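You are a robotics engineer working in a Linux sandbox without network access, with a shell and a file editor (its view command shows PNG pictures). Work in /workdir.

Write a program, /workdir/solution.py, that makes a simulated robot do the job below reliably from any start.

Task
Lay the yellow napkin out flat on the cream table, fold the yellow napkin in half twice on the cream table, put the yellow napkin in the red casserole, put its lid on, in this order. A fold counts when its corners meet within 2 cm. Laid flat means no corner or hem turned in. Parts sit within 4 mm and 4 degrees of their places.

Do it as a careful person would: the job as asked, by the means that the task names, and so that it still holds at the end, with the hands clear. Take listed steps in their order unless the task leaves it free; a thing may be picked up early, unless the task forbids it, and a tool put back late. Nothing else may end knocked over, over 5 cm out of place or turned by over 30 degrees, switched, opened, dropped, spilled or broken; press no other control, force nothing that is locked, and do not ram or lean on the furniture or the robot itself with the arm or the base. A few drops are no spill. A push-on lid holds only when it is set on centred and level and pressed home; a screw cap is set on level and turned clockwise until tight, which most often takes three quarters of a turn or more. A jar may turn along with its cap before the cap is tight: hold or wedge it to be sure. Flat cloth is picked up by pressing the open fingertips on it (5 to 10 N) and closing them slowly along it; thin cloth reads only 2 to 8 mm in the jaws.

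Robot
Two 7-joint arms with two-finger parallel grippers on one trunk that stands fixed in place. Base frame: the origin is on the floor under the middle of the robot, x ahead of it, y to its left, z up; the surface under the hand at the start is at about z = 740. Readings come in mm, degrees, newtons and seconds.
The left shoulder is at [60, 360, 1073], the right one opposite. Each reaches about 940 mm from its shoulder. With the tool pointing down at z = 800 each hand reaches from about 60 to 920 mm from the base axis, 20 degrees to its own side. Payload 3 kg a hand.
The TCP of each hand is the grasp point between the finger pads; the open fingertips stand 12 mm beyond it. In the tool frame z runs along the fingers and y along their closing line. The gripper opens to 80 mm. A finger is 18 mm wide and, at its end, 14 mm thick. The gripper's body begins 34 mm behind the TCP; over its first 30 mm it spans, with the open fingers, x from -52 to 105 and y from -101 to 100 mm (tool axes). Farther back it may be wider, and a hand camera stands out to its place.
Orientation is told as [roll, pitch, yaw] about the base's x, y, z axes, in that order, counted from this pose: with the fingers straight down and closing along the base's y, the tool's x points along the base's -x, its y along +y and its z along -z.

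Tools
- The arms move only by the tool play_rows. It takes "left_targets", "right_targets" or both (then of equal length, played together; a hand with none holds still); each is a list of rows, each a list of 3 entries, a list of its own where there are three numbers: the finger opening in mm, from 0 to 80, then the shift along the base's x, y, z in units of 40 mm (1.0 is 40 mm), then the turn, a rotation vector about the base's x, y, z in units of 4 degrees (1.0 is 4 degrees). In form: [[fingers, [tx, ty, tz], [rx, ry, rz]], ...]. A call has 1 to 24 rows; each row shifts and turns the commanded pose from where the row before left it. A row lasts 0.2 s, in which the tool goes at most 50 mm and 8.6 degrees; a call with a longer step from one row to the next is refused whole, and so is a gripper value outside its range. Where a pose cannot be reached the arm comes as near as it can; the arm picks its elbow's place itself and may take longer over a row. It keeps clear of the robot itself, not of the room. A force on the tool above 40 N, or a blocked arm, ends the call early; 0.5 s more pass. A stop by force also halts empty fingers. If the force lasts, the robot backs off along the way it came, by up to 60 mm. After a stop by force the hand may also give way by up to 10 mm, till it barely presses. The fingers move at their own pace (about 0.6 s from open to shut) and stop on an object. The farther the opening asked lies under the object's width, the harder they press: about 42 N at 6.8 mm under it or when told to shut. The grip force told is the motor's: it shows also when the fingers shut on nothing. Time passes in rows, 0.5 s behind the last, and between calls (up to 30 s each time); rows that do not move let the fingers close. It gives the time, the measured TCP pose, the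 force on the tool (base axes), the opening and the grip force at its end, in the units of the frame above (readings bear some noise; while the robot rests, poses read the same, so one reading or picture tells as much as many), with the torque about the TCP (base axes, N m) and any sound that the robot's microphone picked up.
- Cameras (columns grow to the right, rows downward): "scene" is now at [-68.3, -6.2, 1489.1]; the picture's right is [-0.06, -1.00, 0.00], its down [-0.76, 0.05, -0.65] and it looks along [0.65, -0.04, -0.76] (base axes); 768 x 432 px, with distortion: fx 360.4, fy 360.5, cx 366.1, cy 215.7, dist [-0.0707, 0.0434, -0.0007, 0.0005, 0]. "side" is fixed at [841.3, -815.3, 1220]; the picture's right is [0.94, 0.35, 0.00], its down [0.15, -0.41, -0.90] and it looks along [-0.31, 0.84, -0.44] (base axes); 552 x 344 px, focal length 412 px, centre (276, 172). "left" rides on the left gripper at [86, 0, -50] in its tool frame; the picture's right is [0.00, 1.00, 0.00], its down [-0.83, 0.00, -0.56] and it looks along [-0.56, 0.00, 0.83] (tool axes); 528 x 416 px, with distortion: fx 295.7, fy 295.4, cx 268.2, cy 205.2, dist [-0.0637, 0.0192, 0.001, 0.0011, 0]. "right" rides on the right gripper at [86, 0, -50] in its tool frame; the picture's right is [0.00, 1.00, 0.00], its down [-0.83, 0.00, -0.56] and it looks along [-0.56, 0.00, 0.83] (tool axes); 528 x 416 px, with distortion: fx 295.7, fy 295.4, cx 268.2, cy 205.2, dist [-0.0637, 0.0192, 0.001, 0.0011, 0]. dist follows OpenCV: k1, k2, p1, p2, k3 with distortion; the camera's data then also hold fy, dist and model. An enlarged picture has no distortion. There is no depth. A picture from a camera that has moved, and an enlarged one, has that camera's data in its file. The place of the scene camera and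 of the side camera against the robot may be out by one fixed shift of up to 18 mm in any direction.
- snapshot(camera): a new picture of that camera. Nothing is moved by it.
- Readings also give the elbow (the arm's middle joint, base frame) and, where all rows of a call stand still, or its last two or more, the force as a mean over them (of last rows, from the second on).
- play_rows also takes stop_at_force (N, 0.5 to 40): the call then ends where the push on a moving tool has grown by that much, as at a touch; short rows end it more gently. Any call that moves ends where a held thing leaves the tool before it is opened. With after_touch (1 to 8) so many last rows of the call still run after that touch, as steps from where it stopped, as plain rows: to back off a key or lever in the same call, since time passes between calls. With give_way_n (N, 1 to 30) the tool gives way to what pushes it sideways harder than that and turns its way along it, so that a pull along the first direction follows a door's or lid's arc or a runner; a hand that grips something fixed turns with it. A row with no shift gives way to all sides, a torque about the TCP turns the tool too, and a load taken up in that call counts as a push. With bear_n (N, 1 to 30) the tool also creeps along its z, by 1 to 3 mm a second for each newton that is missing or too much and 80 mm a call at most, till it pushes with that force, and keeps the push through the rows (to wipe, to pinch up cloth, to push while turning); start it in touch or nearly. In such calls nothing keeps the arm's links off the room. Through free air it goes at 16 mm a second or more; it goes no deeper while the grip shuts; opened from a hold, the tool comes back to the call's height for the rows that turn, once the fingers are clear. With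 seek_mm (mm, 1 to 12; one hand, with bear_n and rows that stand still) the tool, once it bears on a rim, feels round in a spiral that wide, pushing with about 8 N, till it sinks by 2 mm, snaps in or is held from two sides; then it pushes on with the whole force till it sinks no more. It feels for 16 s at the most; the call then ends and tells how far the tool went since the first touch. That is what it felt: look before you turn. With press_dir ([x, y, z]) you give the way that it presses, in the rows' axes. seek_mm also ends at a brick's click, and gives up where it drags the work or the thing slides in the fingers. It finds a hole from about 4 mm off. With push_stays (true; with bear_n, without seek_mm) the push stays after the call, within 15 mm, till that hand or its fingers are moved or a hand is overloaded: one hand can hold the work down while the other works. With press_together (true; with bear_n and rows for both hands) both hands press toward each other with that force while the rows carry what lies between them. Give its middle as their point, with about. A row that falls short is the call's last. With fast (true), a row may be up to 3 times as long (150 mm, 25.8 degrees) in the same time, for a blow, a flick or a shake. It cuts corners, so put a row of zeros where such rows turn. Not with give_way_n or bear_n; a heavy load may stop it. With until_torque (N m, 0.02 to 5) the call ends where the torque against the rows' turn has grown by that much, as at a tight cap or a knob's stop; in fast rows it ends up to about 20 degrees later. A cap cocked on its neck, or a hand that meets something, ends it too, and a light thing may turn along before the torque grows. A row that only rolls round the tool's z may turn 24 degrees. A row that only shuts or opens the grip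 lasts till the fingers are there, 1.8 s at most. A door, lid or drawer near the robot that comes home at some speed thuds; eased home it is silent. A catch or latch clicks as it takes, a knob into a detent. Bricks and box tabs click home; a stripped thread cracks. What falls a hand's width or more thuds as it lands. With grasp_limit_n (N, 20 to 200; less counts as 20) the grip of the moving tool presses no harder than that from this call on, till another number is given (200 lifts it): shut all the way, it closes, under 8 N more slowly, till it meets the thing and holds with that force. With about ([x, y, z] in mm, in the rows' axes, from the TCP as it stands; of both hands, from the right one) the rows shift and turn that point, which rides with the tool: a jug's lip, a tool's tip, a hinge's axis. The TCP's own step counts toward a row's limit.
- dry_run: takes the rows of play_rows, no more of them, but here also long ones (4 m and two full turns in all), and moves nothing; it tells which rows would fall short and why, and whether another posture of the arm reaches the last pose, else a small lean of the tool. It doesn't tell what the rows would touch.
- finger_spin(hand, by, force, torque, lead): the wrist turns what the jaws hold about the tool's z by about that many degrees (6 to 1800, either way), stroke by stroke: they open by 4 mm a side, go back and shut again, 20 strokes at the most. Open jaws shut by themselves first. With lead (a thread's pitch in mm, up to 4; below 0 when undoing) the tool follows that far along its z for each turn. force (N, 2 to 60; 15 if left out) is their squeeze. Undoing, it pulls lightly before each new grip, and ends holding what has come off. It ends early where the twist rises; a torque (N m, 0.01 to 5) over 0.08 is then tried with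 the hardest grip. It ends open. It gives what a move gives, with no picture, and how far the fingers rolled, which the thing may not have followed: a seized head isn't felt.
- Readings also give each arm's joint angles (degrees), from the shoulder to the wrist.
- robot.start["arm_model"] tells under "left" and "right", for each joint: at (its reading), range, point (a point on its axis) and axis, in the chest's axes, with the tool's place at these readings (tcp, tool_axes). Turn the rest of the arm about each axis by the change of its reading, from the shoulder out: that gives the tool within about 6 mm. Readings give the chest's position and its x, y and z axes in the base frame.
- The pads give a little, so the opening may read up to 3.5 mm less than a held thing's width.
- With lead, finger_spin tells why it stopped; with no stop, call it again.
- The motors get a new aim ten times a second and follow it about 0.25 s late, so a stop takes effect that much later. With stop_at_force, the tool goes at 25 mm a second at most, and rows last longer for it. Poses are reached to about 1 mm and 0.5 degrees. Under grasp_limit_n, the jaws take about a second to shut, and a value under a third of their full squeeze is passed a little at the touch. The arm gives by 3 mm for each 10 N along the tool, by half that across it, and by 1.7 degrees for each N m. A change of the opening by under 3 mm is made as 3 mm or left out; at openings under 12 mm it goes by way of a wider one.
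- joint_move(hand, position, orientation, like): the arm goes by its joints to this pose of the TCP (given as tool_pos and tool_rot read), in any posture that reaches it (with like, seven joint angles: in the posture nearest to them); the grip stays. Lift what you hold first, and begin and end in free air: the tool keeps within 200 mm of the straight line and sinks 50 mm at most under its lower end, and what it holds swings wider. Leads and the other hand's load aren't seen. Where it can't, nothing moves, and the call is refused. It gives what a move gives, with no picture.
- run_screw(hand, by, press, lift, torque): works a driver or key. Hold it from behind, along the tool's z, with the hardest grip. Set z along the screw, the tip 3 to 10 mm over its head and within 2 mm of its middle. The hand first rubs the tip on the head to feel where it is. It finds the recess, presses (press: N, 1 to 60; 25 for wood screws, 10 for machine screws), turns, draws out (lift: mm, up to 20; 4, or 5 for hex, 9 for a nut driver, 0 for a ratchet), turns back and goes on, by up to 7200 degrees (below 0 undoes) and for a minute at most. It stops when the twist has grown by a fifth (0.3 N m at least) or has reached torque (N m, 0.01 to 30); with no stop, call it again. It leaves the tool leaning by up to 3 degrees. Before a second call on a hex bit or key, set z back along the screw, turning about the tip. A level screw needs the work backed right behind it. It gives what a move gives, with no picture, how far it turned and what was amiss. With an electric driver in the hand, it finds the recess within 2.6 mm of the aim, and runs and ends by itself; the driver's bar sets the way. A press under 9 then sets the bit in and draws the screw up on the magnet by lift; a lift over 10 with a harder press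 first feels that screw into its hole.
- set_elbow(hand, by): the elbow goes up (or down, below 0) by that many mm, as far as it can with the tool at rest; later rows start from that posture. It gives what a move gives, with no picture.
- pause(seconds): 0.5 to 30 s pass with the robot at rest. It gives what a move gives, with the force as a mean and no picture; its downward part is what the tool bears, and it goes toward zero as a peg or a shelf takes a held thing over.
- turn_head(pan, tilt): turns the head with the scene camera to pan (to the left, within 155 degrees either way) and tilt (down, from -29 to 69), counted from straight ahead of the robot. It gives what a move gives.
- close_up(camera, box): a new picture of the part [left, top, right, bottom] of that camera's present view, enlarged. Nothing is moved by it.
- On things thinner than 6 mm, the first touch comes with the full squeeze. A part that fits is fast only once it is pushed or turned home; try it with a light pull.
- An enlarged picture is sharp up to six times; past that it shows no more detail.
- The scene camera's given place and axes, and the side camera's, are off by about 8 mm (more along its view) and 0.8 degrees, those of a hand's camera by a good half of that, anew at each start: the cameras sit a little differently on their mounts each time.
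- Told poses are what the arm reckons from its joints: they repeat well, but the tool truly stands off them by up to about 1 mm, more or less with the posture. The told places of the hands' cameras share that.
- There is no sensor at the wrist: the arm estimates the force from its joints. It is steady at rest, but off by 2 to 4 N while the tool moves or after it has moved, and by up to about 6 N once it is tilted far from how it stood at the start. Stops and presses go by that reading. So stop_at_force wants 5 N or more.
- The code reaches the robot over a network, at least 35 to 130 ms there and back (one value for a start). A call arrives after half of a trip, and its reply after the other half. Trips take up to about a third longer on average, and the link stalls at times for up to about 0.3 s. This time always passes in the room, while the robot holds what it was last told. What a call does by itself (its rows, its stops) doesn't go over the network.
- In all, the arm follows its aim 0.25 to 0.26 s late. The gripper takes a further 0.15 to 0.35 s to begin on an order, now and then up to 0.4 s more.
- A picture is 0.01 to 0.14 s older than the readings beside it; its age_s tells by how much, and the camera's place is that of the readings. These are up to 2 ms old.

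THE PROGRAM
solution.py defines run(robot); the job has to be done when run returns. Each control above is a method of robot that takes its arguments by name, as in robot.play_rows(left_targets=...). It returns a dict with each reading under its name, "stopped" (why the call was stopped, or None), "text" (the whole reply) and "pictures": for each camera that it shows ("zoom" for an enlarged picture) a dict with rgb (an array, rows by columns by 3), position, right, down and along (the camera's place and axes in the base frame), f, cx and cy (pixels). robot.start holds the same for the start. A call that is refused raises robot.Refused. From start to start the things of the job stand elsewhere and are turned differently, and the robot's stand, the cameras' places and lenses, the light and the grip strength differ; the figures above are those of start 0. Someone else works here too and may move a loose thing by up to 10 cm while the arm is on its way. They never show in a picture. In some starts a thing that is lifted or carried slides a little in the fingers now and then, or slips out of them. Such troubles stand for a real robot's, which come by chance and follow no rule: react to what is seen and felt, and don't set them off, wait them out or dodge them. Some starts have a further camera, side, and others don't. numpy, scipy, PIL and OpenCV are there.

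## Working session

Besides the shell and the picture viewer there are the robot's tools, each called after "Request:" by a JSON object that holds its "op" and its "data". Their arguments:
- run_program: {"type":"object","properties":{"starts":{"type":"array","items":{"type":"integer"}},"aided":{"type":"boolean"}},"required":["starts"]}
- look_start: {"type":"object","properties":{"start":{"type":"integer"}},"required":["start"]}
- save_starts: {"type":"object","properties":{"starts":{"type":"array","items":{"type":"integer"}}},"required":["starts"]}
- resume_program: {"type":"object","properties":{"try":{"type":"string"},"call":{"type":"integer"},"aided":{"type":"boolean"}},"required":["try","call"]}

Start 0 reads:
t: 0.0
left_tool_pos: [627.8, 211.5, 1051.4]
left_tool_rot: [-0.1, 0.0, 0.0]
left_force: [0.0, 0.0, 0.0]
left_moment: [0.0, 0.0, 0.0]
left_finger_gap: 79.9
left_grasp_force: 0.0
left_joint angles: [10.2, 7.7, 4.6, 111.8, -0.7, 60.5, 15.2]
left_elbow: [180.9, 332.0, 1374.9]
right_tool_pos: [546.2, -276.7, 1057.1]
right_tool_rot: [0.0, 0.0, -0.1]
right_force: [0.0, 0.0, 0.0]
right_moment: [0.0, 0.0, 0.0]
right_finger_gap: 79.9
right_grasp_force: 0.1
right_joint angles: [5.4, -8.4, 4.2, 130.3, 0.7, 58.0, 9.3]
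right_elbow: [95.0, -350.9, 1397.8]
chest position: [0.1, -0.1, 1072.9]
chest axes: [[1.0, 0.0, 0.0], [0.0, 1.0, 0.0], [0.0, 0.0, 1.0]]
head pan, tilt: [-3.7, 49.5]
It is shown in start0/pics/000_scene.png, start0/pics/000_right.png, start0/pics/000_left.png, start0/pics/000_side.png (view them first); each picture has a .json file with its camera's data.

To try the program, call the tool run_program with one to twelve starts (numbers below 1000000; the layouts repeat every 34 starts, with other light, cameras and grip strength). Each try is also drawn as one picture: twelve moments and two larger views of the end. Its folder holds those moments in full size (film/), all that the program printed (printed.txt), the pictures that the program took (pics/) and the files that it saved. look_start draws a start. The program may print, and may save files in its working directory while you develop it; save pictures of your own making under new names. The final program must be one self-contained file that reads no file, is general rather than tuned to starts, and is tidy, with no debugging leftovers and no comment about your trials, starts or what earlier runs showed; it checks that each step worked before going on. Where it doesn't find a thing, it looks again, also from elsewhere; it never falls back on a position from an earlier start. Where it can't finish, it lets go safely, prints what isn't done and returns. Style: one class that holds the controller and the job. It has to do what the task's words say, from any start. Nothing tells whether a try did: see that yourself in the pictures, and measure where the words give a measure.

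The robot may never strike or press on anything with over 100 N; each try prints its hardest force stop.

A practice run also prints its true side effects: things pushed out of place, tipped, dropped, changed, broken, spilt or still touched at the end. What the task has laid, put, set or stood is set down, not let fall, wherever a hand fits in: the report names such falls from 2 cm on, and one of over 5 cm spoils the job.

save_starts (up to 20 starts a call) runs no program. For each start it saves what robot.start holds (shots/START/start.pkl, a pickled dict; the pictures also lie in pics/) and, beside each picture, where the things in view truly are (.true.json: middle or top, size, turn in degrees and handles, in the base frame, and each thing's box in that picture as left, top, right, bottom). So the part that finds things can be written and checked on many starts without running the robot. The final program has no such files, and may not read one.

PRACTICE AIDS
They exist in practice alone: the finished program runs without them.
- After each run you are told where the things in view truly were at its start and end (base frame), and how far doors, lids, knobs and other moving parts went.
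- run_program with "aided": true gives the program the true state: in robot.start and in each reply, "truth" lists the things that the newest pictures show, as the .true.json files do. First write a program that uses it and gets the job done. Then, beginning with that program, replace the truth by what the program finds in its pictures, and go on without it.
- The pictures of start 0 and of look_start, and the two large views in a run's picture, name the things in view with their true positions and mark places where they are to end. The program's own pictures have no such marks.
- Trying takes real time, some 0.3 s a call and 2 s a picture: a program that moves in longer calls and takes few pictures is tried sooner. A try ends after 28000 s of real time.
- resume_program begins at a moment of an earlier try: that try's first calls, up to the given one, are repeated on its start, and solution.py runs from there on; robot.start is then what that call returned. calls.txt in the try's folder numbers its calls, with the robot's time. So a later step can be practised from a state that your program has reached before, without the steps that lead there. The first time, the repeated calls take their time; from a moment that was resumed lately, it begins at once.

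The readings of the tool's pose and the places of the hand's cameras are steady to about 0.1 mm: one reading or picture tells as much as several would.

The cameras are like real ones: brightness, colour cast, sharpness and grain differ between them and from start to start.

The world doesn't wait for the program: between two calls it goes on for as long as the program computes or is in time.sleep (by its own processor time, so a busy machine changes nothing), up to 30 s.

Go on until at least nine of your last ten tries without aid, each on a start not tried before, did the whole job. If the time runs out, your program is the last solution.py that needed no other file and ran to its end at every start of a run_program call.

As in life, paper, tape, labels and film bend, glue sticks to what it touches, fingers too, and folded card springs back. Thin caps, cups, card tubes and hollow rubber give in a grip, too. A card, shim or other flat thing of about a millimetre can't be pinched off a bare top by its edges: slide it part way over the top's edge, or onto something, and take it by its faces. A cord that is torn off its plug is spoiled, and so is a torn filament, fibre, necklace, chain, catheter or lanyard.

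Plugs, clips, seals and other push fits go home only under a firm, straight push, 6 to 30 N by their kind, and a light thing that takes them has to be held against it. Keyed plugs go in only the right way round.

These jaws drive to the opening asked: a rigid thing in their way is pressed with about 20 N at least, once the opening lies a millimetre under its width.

```bash
cd /workdir; ls -laR . | head -50; cat start0/pics/*.json; nproc; free -g; python3 -c "import cv2, scipy, numpy; print(cv2.__version__, scipy.__version__, numpy.__version__)"
```

```text
.:
total 16
drwxr-xr-x  4 agent agent 4096 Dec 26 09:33 .
drwxr-xr-x 22 root  root  4096 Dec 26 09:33 ..
drwxr-xr-x  2 agent agent 4096 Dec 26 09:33 pics
drwxr-xr-x  3 agent agent 4096 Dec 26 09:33 start0

./pics:
total 8
drwxr-xr-x 2 agent agent 4096 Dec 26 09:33 .
drwxr-xr-x 4 agent agent 4096 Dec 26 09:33 ..

./start0:
total 12
drwxr-xr-x 3 agent agent 4096 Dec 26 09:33 .
drwxr-xr-x 4 agent agent 4096 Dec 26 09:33 ..
drwxr-xr-x 2 agent agent 4096 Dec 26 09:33 pics

./start0/pics:
total 1140
drwxr-xr-x 2 agent agent   4096 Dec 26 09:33 .
drwxr-xr-x 3 agent agent   4096 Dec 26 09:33 ..
-rw-r--r-- 1 agent agent    268 Jan  1  1970 000_left.json
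-rw-r--r-- 1 agent agent 232829 Jan  1  1970 000_left.png
-rw-r--r-- 1 agent agent    271 Jan  1  1970 000_right.json
-rw-r--r-- 1 agent agent 227517 Jan  1  1970 000_right.png
-rw-r--r-- 1 agent agent    274 Jan  1  1970 000_scene.json
-rw-r--r-- 1 agent agent 431332 Jan  1  1970 000_scene.png
-rw-r--r-- 1 agent agent    196 Jan  1  1970 000_side.json
-rw-r--r-- 1 agent agent 243150 Jan  1  1970 000_side.png
{"position": [541.3, 211.8, 1102.5], "right": [0.0004, 1.0, -0.0015], "down": [0.8265, 0.0006, 0.563], "along": [0.563, -0.0015, -0.8265], "f": 295.7, "cx": 268.2, "cy": 205.2, "fy": 295.4, "dist": [-0.0637, 0.0192, 0.001, 0.0011, 0], "model": "radial", "age_s": 0.05}{"position": [460.0, -276.0, 1108.5], "right": [0.0032, 1.0, -0.0006], "down": [0.8264, -0.0022, 0.563], "along": [0.563, -0.0022, -0.8264], "f": 295.7, "cx": 268.2, "cy": 205.2, "fy": 295.4, "dist": [-0.0637, 0.0192, 0.001, 0.0011, 0], "model": "radial", "age_s": 0.045}{"position": [-68.3, -6.2, 1489.1], "right": [-0.0647, -0.9979, 0.0], "down": [-0.7587, 0.0492, -0.6496], "along": [0.6483, -0.042, -0.7602], "f": 360.4, "cx": 366.1, "cy": 215.7, "fy": 360.5, "dist": [-0.0707, 0.0434, -0.0007, 0.0005, 0], "model": "radial", "age_s": 0.038}{"position": [841.3, -815.3, 1220.0], "right": [0.9376, 0.3476, 0.0], "down": [0.1526, -0.4117, -0.8984], "along": [-0.3123, 0.8424, -0.4391], "f": 412.1, "cx": 276.0, "cy": 172.0, "age_s": 0.083}2
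               total        used        free      shared  buff/cache   available
Mem:               3           0           3           0           0           3
Swap:              0           0           0
4.12.0 1.16.1 2.3.5
```

View /workdir/start0/pics/000_scene.png

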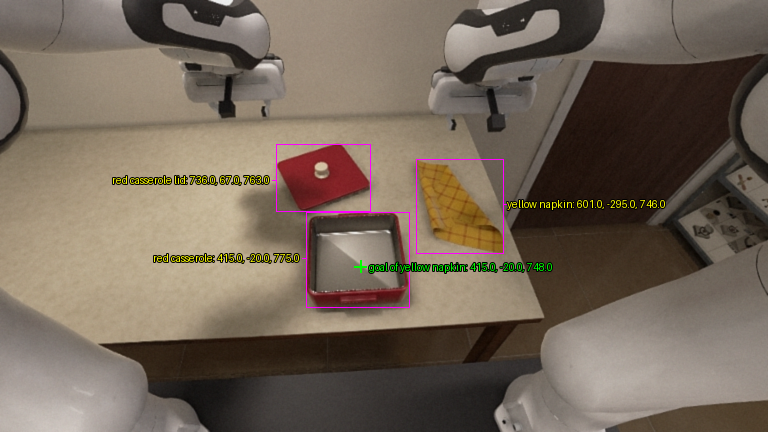

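View /workdir/start0/pics/000_right.png

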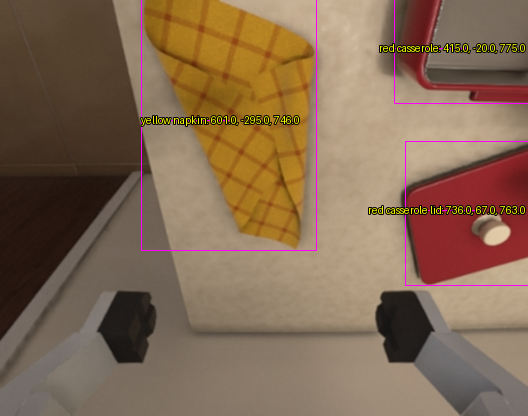

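View /workdir/start0/pics/000_left.png

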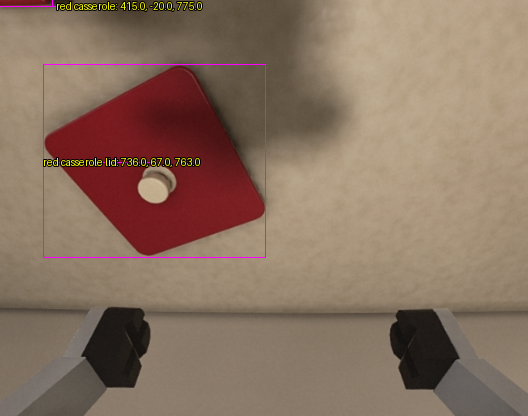

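View /workdir/start0/pics/000_side.png

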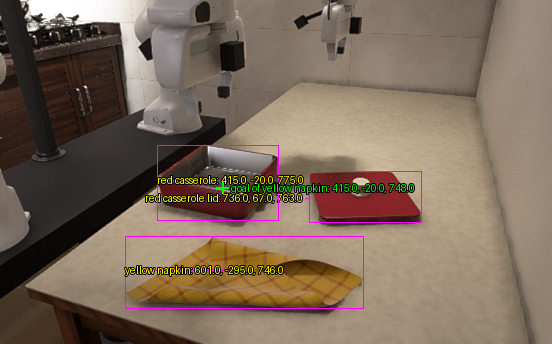

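Request:
{"op": "save_starts", "data": {"starts": [0,1,2,3,4,5,6,7,8,9,10,11,12,13,14,15,16,17,18,19]}}

```text
shots/0: start.pkl, pics/000_scene.true.json, pics/000_right.true.json, pics/000_left.true.json, pics/000_side.true.json
shots/1: start.pkl, pics/000_scene.true.json, pics/000_right.true.json, pics/000_left.true.json, pics/000_side.true.json
shots/2: start.pkl, pics/000_scene.true.json, pics/000_right.true.json, pics/000_left.true.json, pics/000_side.true.json
shots/3: start.pkl, pics/000_scene.true.json, pics/000_right.true.json, pics/000_left.true.json, pics/000_side.true.json
shots/4: start.pkl, pics/000_scene.true.json, pics/000_right.true.json, pics/000_left.true.json, pics/000_side.true.json
shots/5: start.pkl, pics/000_scene.true.json, pics/000_right.true.json, pics/000_left.true.json, pics/000_side.true.json
shots/6: start.pkl, pics/000_scene.true.json, pics/000_right.true.json, pics/000_left.true.json, pics/000_side.true.json
shots/7: start.pkl, pics/000_scene.true.json, pics/000_right.true.json, pics/000_left.true.json, pics/000_side.true.json
shots/8: start.pkl, pics/000_scene.true.json, pics/000_right.true.json, pics/000_left.true.json, pics/000_side.true.json
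shots/9: start.pkl, pics/000_scene.true.json, pics/000_right.true.json, pics/000_left.true.json, pics/000_side.true.json
shots/10: start.pkl, pics/000_scene.true.json, pics/000_right.true.json, pics/000_left.true.json, pics/000_side.true.json
shots/11: start.pkl, pics/000_scene.true.json, pics/000_right.true.json, pics/000_left.true.json, pics/000_side.true.json
shots/12: start.pkl, pics/000_scene.true.json, pics/000_right.true.json, pics/000_left.true.json, pics/000_side.true.json
shots/13: start.pkl, pics/000_scene.true.json, pics/000_right.true.json, pics/000_left.true.json, pics/000_side.true.json
shots/14: start.pkl, pics/000_scene.true.json, pics/000_right.true.json, pics/000_left.true.json, pics/000_side.true.json
shots/15: start.pkl, pics/000_scene.true.json, pics/000_right.true.json, pics/000_left.true.json, pics/000_side.true.json
shots/16: start.pkl, pics/000_scene.true.json, pics/000_right.true.json, pics/000_left.true.json, pics/000_side.true.json
shots/17: start.pkl, pics/000_scene.true.json, pics/000_right.true.json, pics/000_left.true.json, pics/000_side.true.json
shots/18: start.pkl, pics/000_scene.true.json, pics/000_right.true.json, pics/000_left.true.json, pics/000_side.true.json
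shots/19: start.pkl, pics/000_scene.true.json, pics/000_right.true.json, pics/000_left.true.json, pics/000_side.true.json
```

```bash
cd /workdir; ls -R shots/0; cat shots/0/pics/000_scene.true.json; echo; python3 -c "
import pickle
d=pickle.load(open('shots/0/start.pkl','rb'))
for k,v in d.items():
    if k=='pictures':
        for c,p in v.items(): print(c,{a:(b if a!='rgb' else b.shape) for a,b in p.items()})
    else: print(k,v)
"; ls pics
```

```text
shots/0:
pics
start.pkl

shots/0/pics:
000_left.json
000_left.png
000_left.true.json
000_right.json
000_right.png
000_right.true.json
000_scene.json
000_scene.png
000_scene.true.json
000_side.json
000_side.png
000_side.true.json
{"time_s": 0.0, "things": [{"name": "yellow napkin", "centre": [601.0, -295.0, 746.0], "corners": [[483.0, -242.0, 745.0], [427.0, -397.0, 742.0], [759.0, -310.0, 750.0], [794.0, -228.0, 749.0]], "top_z": 768.0, "own_corners": [[530.0, -298.0, 741.0], [427.0, -397.0, 742.0], [607.0, -229.0, 748.0], [794.0, -228.0, 749.0]], "lies_open": 0.53, "box": [416, 159, 503, 253]}, {"name": "cream table", "top": [647.0, 345.0, 740.0], "size": [1560.0, 785.0], "yaw": -90.0}, {"name": "hot box", "top": [415.0, -20.0, 748.0], "size": [202.0, 202.0], "yaw": -90.0}, {"name": "red casserole lid", "centre": [736.0, 67.0, 763.0], "size": [222.0, 222.0, 46.0], "yaw": 24.0, "tilt": 0, "foot_top_z": [740.0, 786.0], "box": [276, 144, 370, 211]}, {"name": "red casserole", "centre": [415.0, -20.0, 775.0], "size": [222.0, 248.0, 70.0], "yaw": -90.0, "tilt": 0, "foot_top_z": [740.0, 810.0], "box": [306, 212, 409, 307]}]}
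stopped None
text t: 0.0
left_tool_pos: [627.8, 211.5, 1051.4]
left_tool_rot: [-0.1, 0.0, 0.0]
left_force: [0.0, 0.0, 0.0]
left_moment: [0.0, 0.0, 0.0]
left_finger_gap: 79.9
left_grasp_force: 0.0
left_joint angles: [10.2, 7.7, 4.6, 111.8, -0.7, 60.5, 15.2]
left_elbow: [180.9, 332.0, 1374.9]
right_tool_pos: [546.2, -276.7, 1057.1]
right_tool_rot: [0.0, 0.0, -0.1]
right_force: [0.0, 0.0, 0.0]
right_moment: [0.0, 0.0, 0.0]
right_finger_gap: 79.9
right_grasp_force: 0.1
right_joint angles: [5.4, -8.4, 4.2, 130.3, 0.7, 58.0, 9.3]
right_elbow: [95.0, -350.9, 1397.8]
chest position: [0.1, -0.1, 1072.9]
chest axes: [[1.0, 0.0, 0.0], [0.0, 1.0, 0.0], [0.0, 0.0, 1.0]]
head pan, tilt: [-3.7, 49.5]
t 0.0
left_tool_pos [627.8, 211.5, 1051.4]
left_tool_rot [-0.1, 0.0, 0.0]
left_force [0.0, 0.0, 0.0]
left_moment [0.0, 0.0, 0.0]
left_finger_gap 79.9
left_grasp_force 0.0
left_joint angles [10.2, 7.7, 4.6, 111.8, -0.7, 60.5, 15.2]
left_elbow [180.9, 332.0, 1374.9]
right_tool_pos [546.2, -276.7, 1057.1]
right_tool_rot [0.0, 0.0, -0.1]
right_force [0.0, 0.0, 0.0]
right_moment [0.0, 0.0, 0.0]
right_finger_gap 79.9
right_grasp_force 0.1
right_joint angles [5.4, -8.4, 4.2, 130.3, 0.7, 58.0, 9.3]
right_elbow [95.0, -350.9, 1397.8]
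chest position [0.1, -0.1, 1072.9]
chest axes [[1.0, 0.0, 0.0], [0.0, 1.0, 0.0], [0.0, 0.0, 1.0]]
head pan, tilt [-3.7, 49.5]
scene {'position': array([ -68.3,   -6.2, 1489.1]), 'right': array([-0.0647, -0.9979,  0.    ]), 'down': array([-0.7587,  0.0492, -0.6496]), 'along': array([ 0.6483, -0.042 , -0.7602]), 'f': 360.4, 'cx': 366.1, 'cy': 215.7, 'fy': 360.5, 'dist': array([-0.0707,  0.0434, -0.0007,  0.0005,  0.    ]), 'model': 'radial', 'age_s': 0.038, 'rgb': (432, 768, 3)}
right {'position': array([ 460. , -276. , 1108.5]), 'right': array([ 3.2e-03,  1.0e+00, -6.0e-04]), 'down': array([ 0.8264, -0.0022,  0.563 ]), 'along': array([ 0.563 , -0.0022, -0.8264]), 'f': 295.7, 'cx': 268.2, 'cy': 205.2, 'fy': 295.4, 'dist': array([-0.0637,  0.0192,  0.001 ,  0.0011,  0.    ]), 'model': 'radial', 'age_s': 0.045, 'rgb': (416, 528, 3)}
left {'position': array([ 541.3,  211.8, 1102.5]), 'right': array([ 4.0e-04,  1.0e+00, -1.5e-03]), 'down': array([8.265e-01, 6.000e-04, 5.630e-01]), 'along': array([ 0.563 , -0.0015, -0.8265]), 'f': 295.7, 'cx': 268.2, 'cy': 205.2, 'fy': 295.4, 'dist': array([-0.0637,  0.0192,  0.001 ,  0.0011,  0.    ]), 'model': 'radial', 'age_s': 0.05, 'rgb': (416, 528, 3)}
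side {'position': array([ 841.3, -815.3, 1220. ]), 'right': array([0.9376, 0.3476, 0.    ]), 'down': array([ 0.1526, -0.4117, -0.8984]), 'along': array([-0.3123,  0.8424, -0.4391]), 'f': 412.1, 'cx': 276.0, 'cy': 172.0, 'age_s': 0.083, 'rgb': (344, 552, 3)}
arm_model {'left': {'at': [10.2, 7.69, 4.63, 111.78, -0.66, 60.51, 15.15], 'range': [[-164.0, 164.0], [-99.0, 99.0], [-164.0, 164.0], [6.0, 174.0], [-164.0, 164.0], [-33.0, 179.0], [-209.0, 119.0]], 'point': [[60.0, 360.0, 0.0], [60.0, 360.0, 0.0], [101.6, 352.5, 313.2], [180.6, 331.5, 302.2], [542.8, 234.6, 185.2], [542.8, 234.6, 185.2], [627.9, 211.5, 78.3]], 'axis': [[0.0, 0.0, -1.0], [0.1771, 0.9842, 0.0], [-0.1317, 0.0237, -0.991], [0.2552, 0.9668, -0.0108], [-0.8406, 0.2274, 0.4915], [0.2607, 0.9654, -0.0008], [-0.0006, 0.001, 1.0]], 'slides': [False, False, False, False, False, False, False], 'tcp': [627.9, 211.4, -21.7], 'tool_axes': [[-1.0, -0.0007, -0.0006], [-0.0007, 1.0, -0.001], [0.0006, -0.001, -1.0]]}, 'right': {'at': [5.41, -8.36, 4.19, 130.32, 0.73, 57.98, 9.3], 'range': [[-164.0, 164.0], [-99.0, 99.0], [-164.0, 164.0], [6.0, 174.0], [-164.0, 164.0], [-33.0, 179.0], [-209.0, 119.0]], 'point': [[60.0, -360.0, 0.0], [60.0, -360.0, 0.0], [14.3, -364.3, 312.6], [94.7, -350.7, 324.6], [459.3, -290.7, 191.2], [459.3, -290.7, 191.2], [546.2, -276.7, 84.2]], 'axis': [[0.0, 0.0, 1.0], [-0.0942, 0.9955, 0.0], [-0.1447, -0.0137, 0.9894], [-0.166, 0.9861, -0.0106], [0.8373, 0.1353, -0.5297], [-0.1594, 0.9872, 0.0001], [0.0005, 0.0002, -1.0]], 'slides': [False, False, False, False, False, False, False], 'tcp': [546.2, -276.6, -15.8], 'tool_axes': [[-1.0, 0.0022, -0.0005], [0.0022, 1.0, 0.0002], [0.0005, 0.0002, -1.0]]}}
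```

Request:
{"op": "save_starts", "data": {"starts": [20,21,22,23,24,25,26,27,28,29,30,31,32,33]}}

```text
shots/20: start.pkl, pics/000_scene.true.json, pics/000_right.true.json, pics/000_left.true.json, pics/000_side.true.json
shots/21: start.pkl, pics/000_scene.true.json, pics/000_right.true.json, pics/000_left.true.json, pics/000_side.true.json
shots/22: start.pkl, pics/000_scene.true.json, pics/000_right.true.json, pics/000_left.true.json, pics/000_side.true.json
shots/23: start.pkl, pics/000_scene.true.json, pics/000_right.true.json, pics/000_left.true.json, pics/000_side.true.json
shots/24: start.pkl, pics/000_scene.true.json, pics/000_right.true.json, pics/000_left.true.json, pics/000_side.true.json
shots/25: start.pkl, pics/000_scene.true.json, pics/000_right.true.json, pics/000_left.true.json, pics/000_side.true.json
shots/26: start.pkl, pics/000_scene.true.json, pics/000_right.true.json, pics/000_left.true.json, pics/000_side.true.json
shots/27: start.pkl, pics/000_scene.true.json, pics/000_right.true.json, pics/000_left.true.json, pics/000_side.true.json
shots/28: start.pkl, pics/000_scene.true.json, pics/000_right.true.json, pics/000_left.true.json, pics/000_side.true.json
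shots/29: start.pkl, pics/000_scene.true.json, pics/000_right.true.json, pics/000_left.true.json, pics/000_side.true.json
shots/30: start.pkl, pics/000_scene.true.json, pics/000_right.true.json, pics/000_left.true.json, pics/000_side.true.json
shots/31: start.pkl, pics/000_scene.true.json, pics/000_right.true.json, pics/000_left.true.json, pics/000_side.true.json
shots/32: start.pkl, pics/000_scene.true.json, pics/000_right.true.json, pics/000_left.true.json, pics/000_side.true.json
shots/33: start.pkl, pics/000_scene.true.json, pics/000_right.true.json, pics/000_left.true.json, pics/000_side.true.json
```

```bash
cd /workdir; mkdir -p tools view; cat > tools/mont.py <<'E'
import sys, cv2, numpy as np
def mont(ims, cols, w=None, labels=None):
    if w is None: w=ims[0].shape[1]
    out=[]
    for i,im in enumerate(ims):
        h=int(round(im.shape[0]*w/im.shape[1]))
        im=cv2.resize(im,(w,h),interpolation=cv2.INTER_AREA).copy()
        if labels: cv2.putText(im,str(labels[i]),(4,16),0,0.55,(0,255,0),2)
        out.append(im)
    H=max(o.shape[0] for o in out)
    out=[np.vstack([o,np.zeros((H-o.shape[0],w,3),np.uint8)]) for o in out]
    while len(out)%cols: out.append(np.zeros((H,w,3),np.uint8))
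    return np.vstack([np.hstack(out[i:i+cols]) for i in range(0,len(out),cols)])
if __name__=='__main__':
    o,cols,w=sys.argv[1],int(sys.argv[2]),int(sys.argv[3])
    fs=sys.argv[4:]
    cv2.imwrite(o,mont([cv2.imread(f) for f in fs],cols,w,[f.split('/')[-1][:-4] for f in fs]))
E
python3 - <<'E'
import sys; sys.path.insert(0,'tools')
from mont import *
import json,pickle
for k in range(3):
    ss=list(range(k*12,min(34,k*12+12)))
    cv2.imwrite(f'view/m{k}.png',mont([cv2.imread(f'shots/{s}/pics/000_scene.png') for s in ss],3,640,ss))
for s in range(34):
    t=json.load(open(f'shots/{s}/pics/000_scene.true.json'))
    d=pickle.load(open(f'shots/{s}/start.pkl','rb'))
    print(s, list(d['pictures']), d['chest position'], d['head pan, tilt'])
    for th in t['things']:
        th.pop('box',None)
        n=th.pop('name')
        if 'napkin' in n: print('   ',n,th['centre'],th.get('top_z'),th.get('lies_open'))
        else: print('   ',n,*th.values())
E
```

```text
0 ['scene', 'right', 'left', 'side'] [0.1, -0.1, 1072.9] [-3.7, 49.5]
    yellow napkin [601.0, -295.0, 746.0] 768.0 0.53
    cream table [647.0, 345.0, 740.0] [1560.0, 785.0] -90.0
    hot box [415.0, -20.0, 748.0] [202.0, 202.0] -90.0
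    red casserole lid [736.0, 67.0, 763.0] [222.0, 222.0, 46.0] 24.0 0 [740.0, 786.0]
    red casserole [415.0, -20.0, 775.0] [222.0, 248.0, 70.0] -90.0 0 [740.0, 810.0]
1 ['scene', 'right', 'left', 'side'] [0.1, 0.1, 1072.9] [3.7, 50.4]
    yellow napkin [671.0, -247.0, 746.0] 766.0 0.53
    cream table [697.0, 395.0, 740.0] [1560.0, 785.0] -90.0
    hot box [465.0, 30.0, 748.0] [202.0, 202.0] -90.0
    red casserole lid [775.0, 61.0, 763.0] [222.0, 222.0, 46.0] 111.0 0 [740.0, 786.0]
    red casserole [465.0, 30.0, 775.0] [222.0, 248.0, 70.0] -90.0 0 [740.0, 810.0]
2 ['scene', 'right', 'left', 'side'] [-0.1, -0.1, 1072.9] [-1.2, 50.1]
    yellow napkin [682.0, -289.0, 746.0] 766.0 0.54
    cream table [647.0, 345.0, 740.0] [1560.0, 785.0] -90.0
    hot box [415.0, -20.0, 748.0] [202.0, 202.0] -90.0
    red casserole lid [730.0, 27.0, 763.0] [222.0, 222.0, 46.0] 17.0 0 [740.0, 786.0]
    red casserole [415.0, -20.0, 775.0] [222.0, 248.0, 70.0] -90.0 0 [740.0, 810.0]
3 ['scene', 'right', 'left', 'side'] [-0.2, 0.1, 1073.0] [-0.9, 51.8]
    yellow napkin [592.0, -320.0, 746.0] 764.0 0.53
    cream table [647.0, 295.0, 740.0] [1560.0, 785.0] -90.0
    hot box [415.0, -70.0, 748.0] [202.0, 202.0] -90.0
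    red casserole lid [771.0, -47.0, 763.0] [222.0, 222.0, 46.0] 113.0 0 [740.0, 786.0]
    red casserole [415.0, -70.0, 775.0] [222.0, 248.0, 70.0] -90.0 0 [740.0, 810.0]
4 ['scene', 'right', 'left', 'side'] [-0.0, -0.1, 1072.9] [-2.6, 49.9]
    yellow napkin [685.0, -290.0, 745.0] 766.0 0.53
    cream table [647.0, 345.0, 740.0] [1560.0, 785.0] -90.0
    hot box [415.0, -20.0, 748.0] [202.0, 202.0] -90.0
    red casserole lid [742.0, 46.0, 763.0] [222.0, 222.0, 46.0] -30.0 0 [740.0, 786.0]
    red casserole [415.0, -20.0, 775.0] [222.0, 248.0, 70.0] -90.0 0 [740.0, 810.0]
5 ['scene', 'right', 'left', 'side'] [0.1, 0.0, 1072.9] [-11.6, 48.8]
    yellow napkin [658.0, -383.0, 745.0] 767.0 0.54
    cream table [648.0, 245.0, 740.0] [1560.0, 785.0] -90.0
    hot box [415.0, -120.0, 748.0] [202.0, 202.0] -90.0
    red casserole lid [789.0, -56.0, 763.0] [222.0, 222.0, 46.0] 97.0 0 [740.0, 786.0]
    red casserole [415.0, -120.0, 775.0] [222.0, 248.0, 70.0] -90.0 0 [740.0, 810.0]
6 ['scene', 'right', 'left', 'side'] [-0.3, -0.0, 1072.7] [1.3, 51.7]
    yellow napkin [674.0, -274.0, 746.0] 767.0 0.51
    cream table [647.0, 345.0, 740.0] [1560.0, 785.0] -90.0
    hot box [415.0, -20.0, 748.0] [202.0, 202.0] -90.0
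    red casserole lid [753.0, 4.0, 763.0] [222.0, 222.0, 46.0] -112.0 0 [740.0, 786.0]
    red casserole [415.0, -20.0, 775.0] [222.0, 248.0, 70.0] -90.0 0 [740.0, 810.0]
7 ['scene', 'right', 'left', 'side'] [-0.0, -0.1, 1073.1] [-11.7, 48.6]
    yellow napkin [650.0, -396.0, 746.0] 770.0 0.56
    cream table [647.0, 245.0, 740.0] [1560.0, 785.0] -90.0
    hot box [415.0, -120.0, 748.0] [202.0, 202.0] -90.0
    red casserole lid [786.0, -94.0, 763.0] [222.0, 222.0, 46.0] 161.0 0 [740.0, 786.0]
    red casserole [415.0, -120.0, 775.0] [222.0, 248.0, 70.0] -90.0 0 [740.0, 810.0]
8 ['scene', 'right', 'left', 'side'] [-0.1, -0.0, 1072.8] [8.2, 55.1]
    yellow napkin [687.0, -239.0, 746.0] 767.0 0.54
    cream table [647.0, 395.0, 740.0] [1560.0, 785.0] -90.0
    hot box [415.0, 30.0, 748.0] [202.0, 202.0] -90.0
    red casserole lid [722.0, 110.0, 763.0] [222.0, 222.0, 46.0] -121.0 0 [740.0, 786.0]
    red casserole [415.0, 30.0, 775.0] [222.0, 248.0, 70.0] -90.0 0 [740.0, 810.0]
9 ['scene', 'right', 'left', 'side'] [0.1, 0.1, 1072.9] [3.0, 53.3]
    yellow napkin [649.0, -285.0, 746.0] 766.0 0.53
    cream table [647.0, 345.0, 740.0] [1560.0, 785.0] -90.0
    hot box [415.0, -20.0, 748.0] [202.0, 202.0] -90.0
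    red casserole lid [769.0, 87.0, 763.0] [222.0, 222.0, 46.0] 63.0 0 [740.0, 786.0]
    red casserole [415.0, -20.0, 775.0] [222.0, 248.0, 70.0] -90.0 0 [740.0, 810.0]
10 ['scene', 'right', 'left', 'side'] [-0.1, 0.1, 1073.0] [-0.9, 50.4]
    yellow napkin [691.0, -265.0, 746.0] 767.0 0.55
    cream table [647.0, 345.0, 740.0] [1560.0, 785.0] -90.0
    hot box [415.0, -20.0, 748.0] [202.0, 202.0] -90.0
    red casserole lid [713.0, 100.0, 763.0] [222.0, 222.0, 46.0] 30.0 0 [740.0, 786.0]
    red casserole [415.0, -20.0, 775.0] [222.0, 248.0, 70.0] -90.0 0 [740.0, 810.0]
11 ['scene', 'right', 'left', 'side'] [-0.0, -0.0, 1072.9] [3.9, 54.3]
    yellow napkin [644.0, -293.0, 746.0] 766.0 0.52
    cream table [647.0, 345.0, 740.0] [1560.0, 785.0] -90.0
    hot box [415.0, -20.0, 748.0] [202.0, 202.0] -90.0
    red casserole lid [733.0, 42.0, 763.0] [222.0, 222.0, 46.0] -137.0 0 [740.0, 786.0]
    red casserole [415.0, -20.0, 775.0] [222.0, 248.0, 70.0] -90.0 0 [740.0, 810.0]
12 ['scene', 'right', 'left', 'side'] [-0.1, 0.0, 1073.0] [2.3, 51.0]
    yellow napkin [650.0, -231.0, 746.0] 766.0 0.52
    cream table [647.0, 395.0, 740.0] [1560.0, 785.0] -90.0
    hot box [415.0, 30.0, 748.0] [202.0, 202.0] -90.0
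    red casserole lid [721.0, 108.0, 763.0] [222.0, 222.0, 46.0] -87.0 0 [740.0, 786.0]
    red casserole [415.0, 30.0, 775.0] [222.0, 248.0, 70.0] -90.0 0 [740.0, 810.0]
13 ['scene', 'right', 'left', 'side'] [-0.0, -0.2, 1072.8] [-5.6, 47.3]
    yellow napkin [736.0, -316.0, 745.0] 765.0 0.54
    cream table [697.0, 295.0, 740.0] [1560.0, 785.0] -90.0
    hot box [465.0, -70.0, 748.0] [202.0, 202.0] -90.0
    red casserole lid [763.0, -71.0, 763.0] [222.0, 222.0, 46.0] -83.0 0 [740.0, 786.0]
    red casserole [465.0, -70.0, 775.0] [222.0, 248.0, 70.0] -90.0 0 [740.0, 810.0]
14 ['scene', 'right', 'left', 'side'] [0.1, -0.1, 1073.0] [-11.8, 49.3]
    yellow napkin [658.0, -376.0, 746.0] 766.0 0.54
    cream table [647.0, 245.0, 740.0] [1560.0, 785.0] -90.0
    hot box [415.0, -120.0, 748.0] [202.0, 202.0] -90.0
    red casserole lid [731.0, -25.0, 763.0] [222.0, 222.0, 46.0] 42.0 0 [740.0, 786.0]
    red casserole [415.0, -120.0, 775.0] [222.0, 248.0, 70.0] -90.0 0 [740.0, 810.0]
15 ['scene', 'right', 'left', 'side'] [0.2, -0.1, 1072.9] [4.4, 53.7]
    yellow napkin [643.0, -280.0, 746.0] 767.0 0.54
    cream table [647.0, 345.0, 740.0] [1560.0, 785.0] -90.0
    hot box [415.0, -20.0, 748.0] [202.0, 202.0] -90.0
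    red casserole lid [795.0, 36.0, 763.0] [222.0, 222.0, 46.0] -127.0 0 [740.0, 786.0]
    red casserole [415.0, -20.0, 775.0] [222.0, 248.0, 70.0] -90.0 0 [740.0, 810.0]
16 ['scene', 'right', 'left', 'side'] [0.0, 0.1, 1072.9] [10.7, 54.9]
    yellow napkin [662.0, -195.0, 746.0] 767.0 0.53
    cream table [647.0, 445.0, 740.0] [1560.0, 785.0] -90.0
    hot box [415.0, 80.0, 748.0] [202.0, 202.0] -90.0
    red casserole lid [738.0, 91.0, 763.0] [222.0, 222.0, 46.0] -104.0 0 [740.0, 786.0]
    red casserole [415.0, 80.0, 775.0] [222.0, 248.0, 70.0] -90.0 0 [740.0, 810.0]
17 ['scene', 'right', 'left', 'side'] [-0.1, 0.0, 1073.0] [5.1, 54.8]
    yellow napkin [605.0, -285.0, 746.0] 767.0 0.54
    cream table [647.0, 345.0, 740.0] [1560.0, 785.0] -90.0
    hot box [415.0, -20.0, 748.0] [202.0, 202.0] -90.0
    red casserole lid [733.0, 17.0, 763.0] [222.0, 222.0, 46.0] -101.0 0 [740.0, 786.0]
    red casserole [415.0, -20.0, 775.0] [222.0, 248.0, 70.0] -90.0 0 [740.0, 810.0]
18 ['scene', 'right', 'left', 'side'] [-0.1, -0.0, 1073.2] [3.9, 53.1]
    yellow napkin [714.0, -292.0, 746.0] 767.0 0.54
    cream table [647.0, 345.0, 740.0] [1560.0, 785.0] -90.0
    hot box [415.0, -20.0, 748.0] [202.0, 202.0] -90.0
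    red casserole lid [707.0, 17.0, 763.0] [222.0, 222.0, 46.0] 179.0 0 [740.0, 786.0]
    red casserole [415.0, -20.0, 775.0] [222.0, 248.0, 70.0] -90.0 0 [740.0, 810.0]
19 ['scene', 'right', 'left', 'side'] [0.1, 0.1, 1072.8] [8.1, 52.5]
    yellow napkin [650.0, -206.0, 746.0] 768.0 0.54
    cream table [647.0, 445.0, 740.0] [1560.0, 785.0] -90.0
    hot box [415.0, 80.0, 748.0] [202.0, 202.0] -90.0
    red casserole lid [795.0, 153.0, 763.0] [222.0, 222.0, 46.0] 128.0 0 [740.0, 786.0]
    red casserole [415.0, 80.0, 775.0] [222.0, 248.0, 70.0] -90.0 0 [740.0, 810.0]
20 ['scene', 'right', 'left', 'side'] [-0.1, 0.1, 1072.9] [4.0, 54.0]
    yellow napkin [664.0, -279.0, 746.0] 767.0 0.56
    cream table [647.0, 345.0, 740.0] [1560.0, 785.0] -90.0
    hot box [415.0, -20.0, 748.0] [202.0, 202.0] -90.0
    red casserole lid [751.0, 80.0, 763.0] [222.0, 222.0, 46.0] -31.0 0 [740.0, 786.0]
    red casserole [415.0, -20.0, 775.0] [222.0, 248.0, 70.0] -90.0 0 [740.0, 810.0]
21 ['scene', 'right', 'left', 'side'] [0.0, 0.1, 1073.0] [1.2, 50.7]
    yellow napkin [695.0, -236.0, 746.0] 768.0 0.54
    cream table [647.0, 395.0, 740.0] [1560.0, 785.0] -90.0
    hot box [415.0, 30.0, 748.0] [202.0, 202.0] -90.0
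    red casserole lid [719.0, 99.0, 763.0] [222.0, 222.0, 46.0] 153.0 0 [740.0, 786.0]
    red casserole [415.0, 30.0, 775.0] [222.0, 248.0, 70.0] -90.0 0 [740.0, 810.0]
22 ['scene', 'right', 'left', 'side'] [-0.1, -0.0, 1073.0] [3.0, 49.1]
    yellow napkin [732.0, -226.0, 746.0] 769.0 0.55
    cream table [697.0, 395.0, 740.0] [1560.0, 785.0] -90.0
    hot box [465.0, 30.0, 748.0] [202.0, 202.0] -90.0
    red casserole lid [819.0, 113.0, 763.0] [222.0, 222.0, 46.0] 107.0 0 [740.0, 786.0]
    red casserole [465.0, 30.0, 775.0] [222.0, 248.0, 70.0] -90.0 0 [740.0, 810.0]
23 ['scene', 'right', 'left', 'side'] [-0.1, -0.1, 1073.0] [-5.8, 49.8]
    yellow napkin [615.0, -298.0, 746.0] 766.0 0.53
    cream table [647.0, 295.0, 740.0] [1560.0, 785.0] -90.0
    hot box [415.0, -70.0, 748.0] [202.0, 202.0] -90.0
    red casserole lid [707.0, 50.0, 763.0] [222.0, 222.0, 46.0] -16.0 0 [740.0, 786.0]
    red casserole [415.0, -70.0, 775.0] [222.0, 248.0, 70.0] -90.0 0 [740.0, 810.0]
24 ['scene', 'right', 'left', 'side'] [0.1, 0.1, 1073.0] [-3.3, 49.8]
    yellow napkin [662.0, -316.0, 746.0] 767.0 0.53
    cream table [647.0, 345.0, 740.0] [1560.0, 785.0] -90.0
    hot box [415.0, -20.0, 748.0] [202.0, 202.0] -90.0
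    red casserole lid [715.0, 78.0, 763.0] [222.0, 222.0, 46.0] -143.0 0 [740.0, 786.0]
    red casserole [415.0, -20.0, 775.0] [222.0, 248.0, 70.0] -90.0 0 [740.0, 810.0]
25 ['scene', 'right', 'left', 'side'] [0.2, -0.1, 1073.0] [-4.8, 49.9]
    yellow napkin [592.0, -322.0, 746.0] 767.0 0.55
    cream table [647.0, 295.0, 740.0] [1560.0, 785.0] -90.0
    hot box [415.0, -70.0, 748.0] [202.0, 202.0] -90.0
    red casserole lid [765.0, 23.0, 763.0] [222.0, 222.0, 46.0] -116.0 0 [740.0, 786.0]
    red casserole [415.0, -70.0, 775.0] [222.0, 248.0, 70.0] -90.0 0 [740.0, 810.0]
26 ['scene', 'right', 'left', 'side'] [-0.1, 0.0, 1073.0] [3.9, 53.6]
    yellow napkin [703.0, -290.0, 746.0] 765.0 0.52
    cream table [647.0, 345.0, 740.0] [1560.0, 785.0] -90.0
    hot box [415.0, -20.0, 748.0] [202.0, 202.0] -90.0
    red casserole lid [793.0, 101.0, 763.0] [222.0, 222.0, 46.0] -105.0 0 [740.0, 786.0]
    red casserole [415.0, -20.0, 775.0] [222.0, 248.0, 70.0] -90.0 0 [740.0, 810.0]
27 ['scene', 'right', 'left', 'side'] [-0.0, 0.1, 1073.2] [-1.3, 50.2]
    yellow napkin [718.0, -346.0, 746.0] 768.0 0.52
    cream table [697.0, 295.0, 740.0] [1560.0, 785.0] -90.0
    hot box [465.0, -70.0, 748.0] [202.0, 202.0] -90.0
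    red casserole lid [784.0, -72.0, 763.0] [222.0, 222.0, 46.0] -146.0 0 [740.0, 786.0]
    red casserole [465.0, -70.0, 775.0] [222.0, 248.0, 70.0] -90.0 0 [740.0, 810.0]
28 ['scene', 'right', 'left', 'side'] [-0.1, 0.0, 1073.0] [7.5, 52.7]
    yellow napkin [594.0, -199.0, 746.0] 767.0 0.54
    cream table [647.0, 445.0, 740.0] [1560.0, 785.0] -90.0
    hot box [415.0, 80.0, 748.0] [202.0, 202.0] -90.0
    red casserole lid [724.0, 94.0, 763.0] [222.0, 222.0, 46.0] -12.0 0 [740.0, 786.0]
    red casserole [415.0, 80.0, 775.0] [222.0, 248.0, 70.0] -90.0 0 [740.0, 810.0]
29 ['scene', 'right', 'left', 'side'] [0.1, 0.1, 1073.1] [1.2, 54.1]
    yellow napkin [631.0, -338.0, 746.0] 767.0 0.53
    cream table [647.0, 295.0, 740.0] [1560.0, 785.0] -90.0
    hot box [415.0, -70.0, 748.0] [202.0, 202.0] -90.0
    red casserole lid [738.0, -52.0, 763.0] [222.0, 222.0, 46.0] -50.0 0 [740.0, 786.0]
    red casserole [415.0, -70.0, 775.0] [222.0, 248.0, 70.0] -90.0 0 [740.0, 810.0]
30 ['scene', 'right', 'left', 'side'] [0.1, 0.0, 1073.2] [-1.3, 50.3]
    yellow napkin [648.0, -277.0, 746.0] 767.0 0.54
    cream table [647.0, 345.0, 740.0] [1560.0, 785.0] -90.0
    hot box [415.0, -20.0, 748.0] [202.0, 202.0] -90.0
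    red casserole lid [747.0, 3.0, 763.0] [222.0, 222.0, 46.0] 171.0 0 [740.0, 786.0]
    red casserole [415.0, -20.0, 775.0] [222.0, 248.0, 70.0] -90.0 0 [740.0, 810.0]
31 ['scene', 'right', 'left', 'side'] [0.0, 0.1, 1072.8] [5.8, 51.5]
    yellow napkin [675.0, -213.0, 746.0] 766.0 0.54
    cream table [697.0, 395.0, 740.0] [1560.0, 785.0] -90.0
    hot box [465.0, 30.0, 748.0] [202.0, 202.0] -90.0
    red casserole lid [755.0, 93.0, 763.0] [222.0, 222.0, 46.0] 91.0 0 [740.0, 786.0]
    red casserole [465.0, 30.0, 775.0] [222.0, 248.0, 70.0] -90.0 0 [740.0, 810.0]
32 ['scene', 'right', 'left', 'side'] [-0.1, 0.1, 1073.2] [2.3, 50.1]
    yellow napkin [633.0, -212.0, 746.0] 766.0 0.53
    cream table [647.0, 445.0, 740.0] [1560.0, 785.0] -90.0
    hot box [415.0, 80.0, 748.0] [202.0, 202.0] -90.0
    red casserole lid [732.0, 89.0, 763.0] [222.0, 222.0, 46.0] -136.0 0 [740.0, 786.0]
    red casserole [415.0, 80.0, 775.0] [222.0, 248.0, 70.0] -90.0 0 [740.0, 810.0]
33 ['scene', 'right', 'left', 'side'] [0.1, -0.2, 1073.0] [-2.8, 49.5]
    yellow napkin [668.0, -290.0, 746.0] 767.0 0.53
    cream table [647.0, 345.0, 740.0] [1560.0, 785.0] -90.0
    hot box [415.0, -20.0, 748.0] [202.0, 202.0] -90.0
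    red casserole lid [738.0, 7.0, 763.0] [222.0, 222.0, 46.0] -97.0 0 [740.0, 786.0]
    red casserole [415.0, -20.0, 775.0] [222.0, 248.0, 70.0] -90.0 0 [740.0, 810.0]
```

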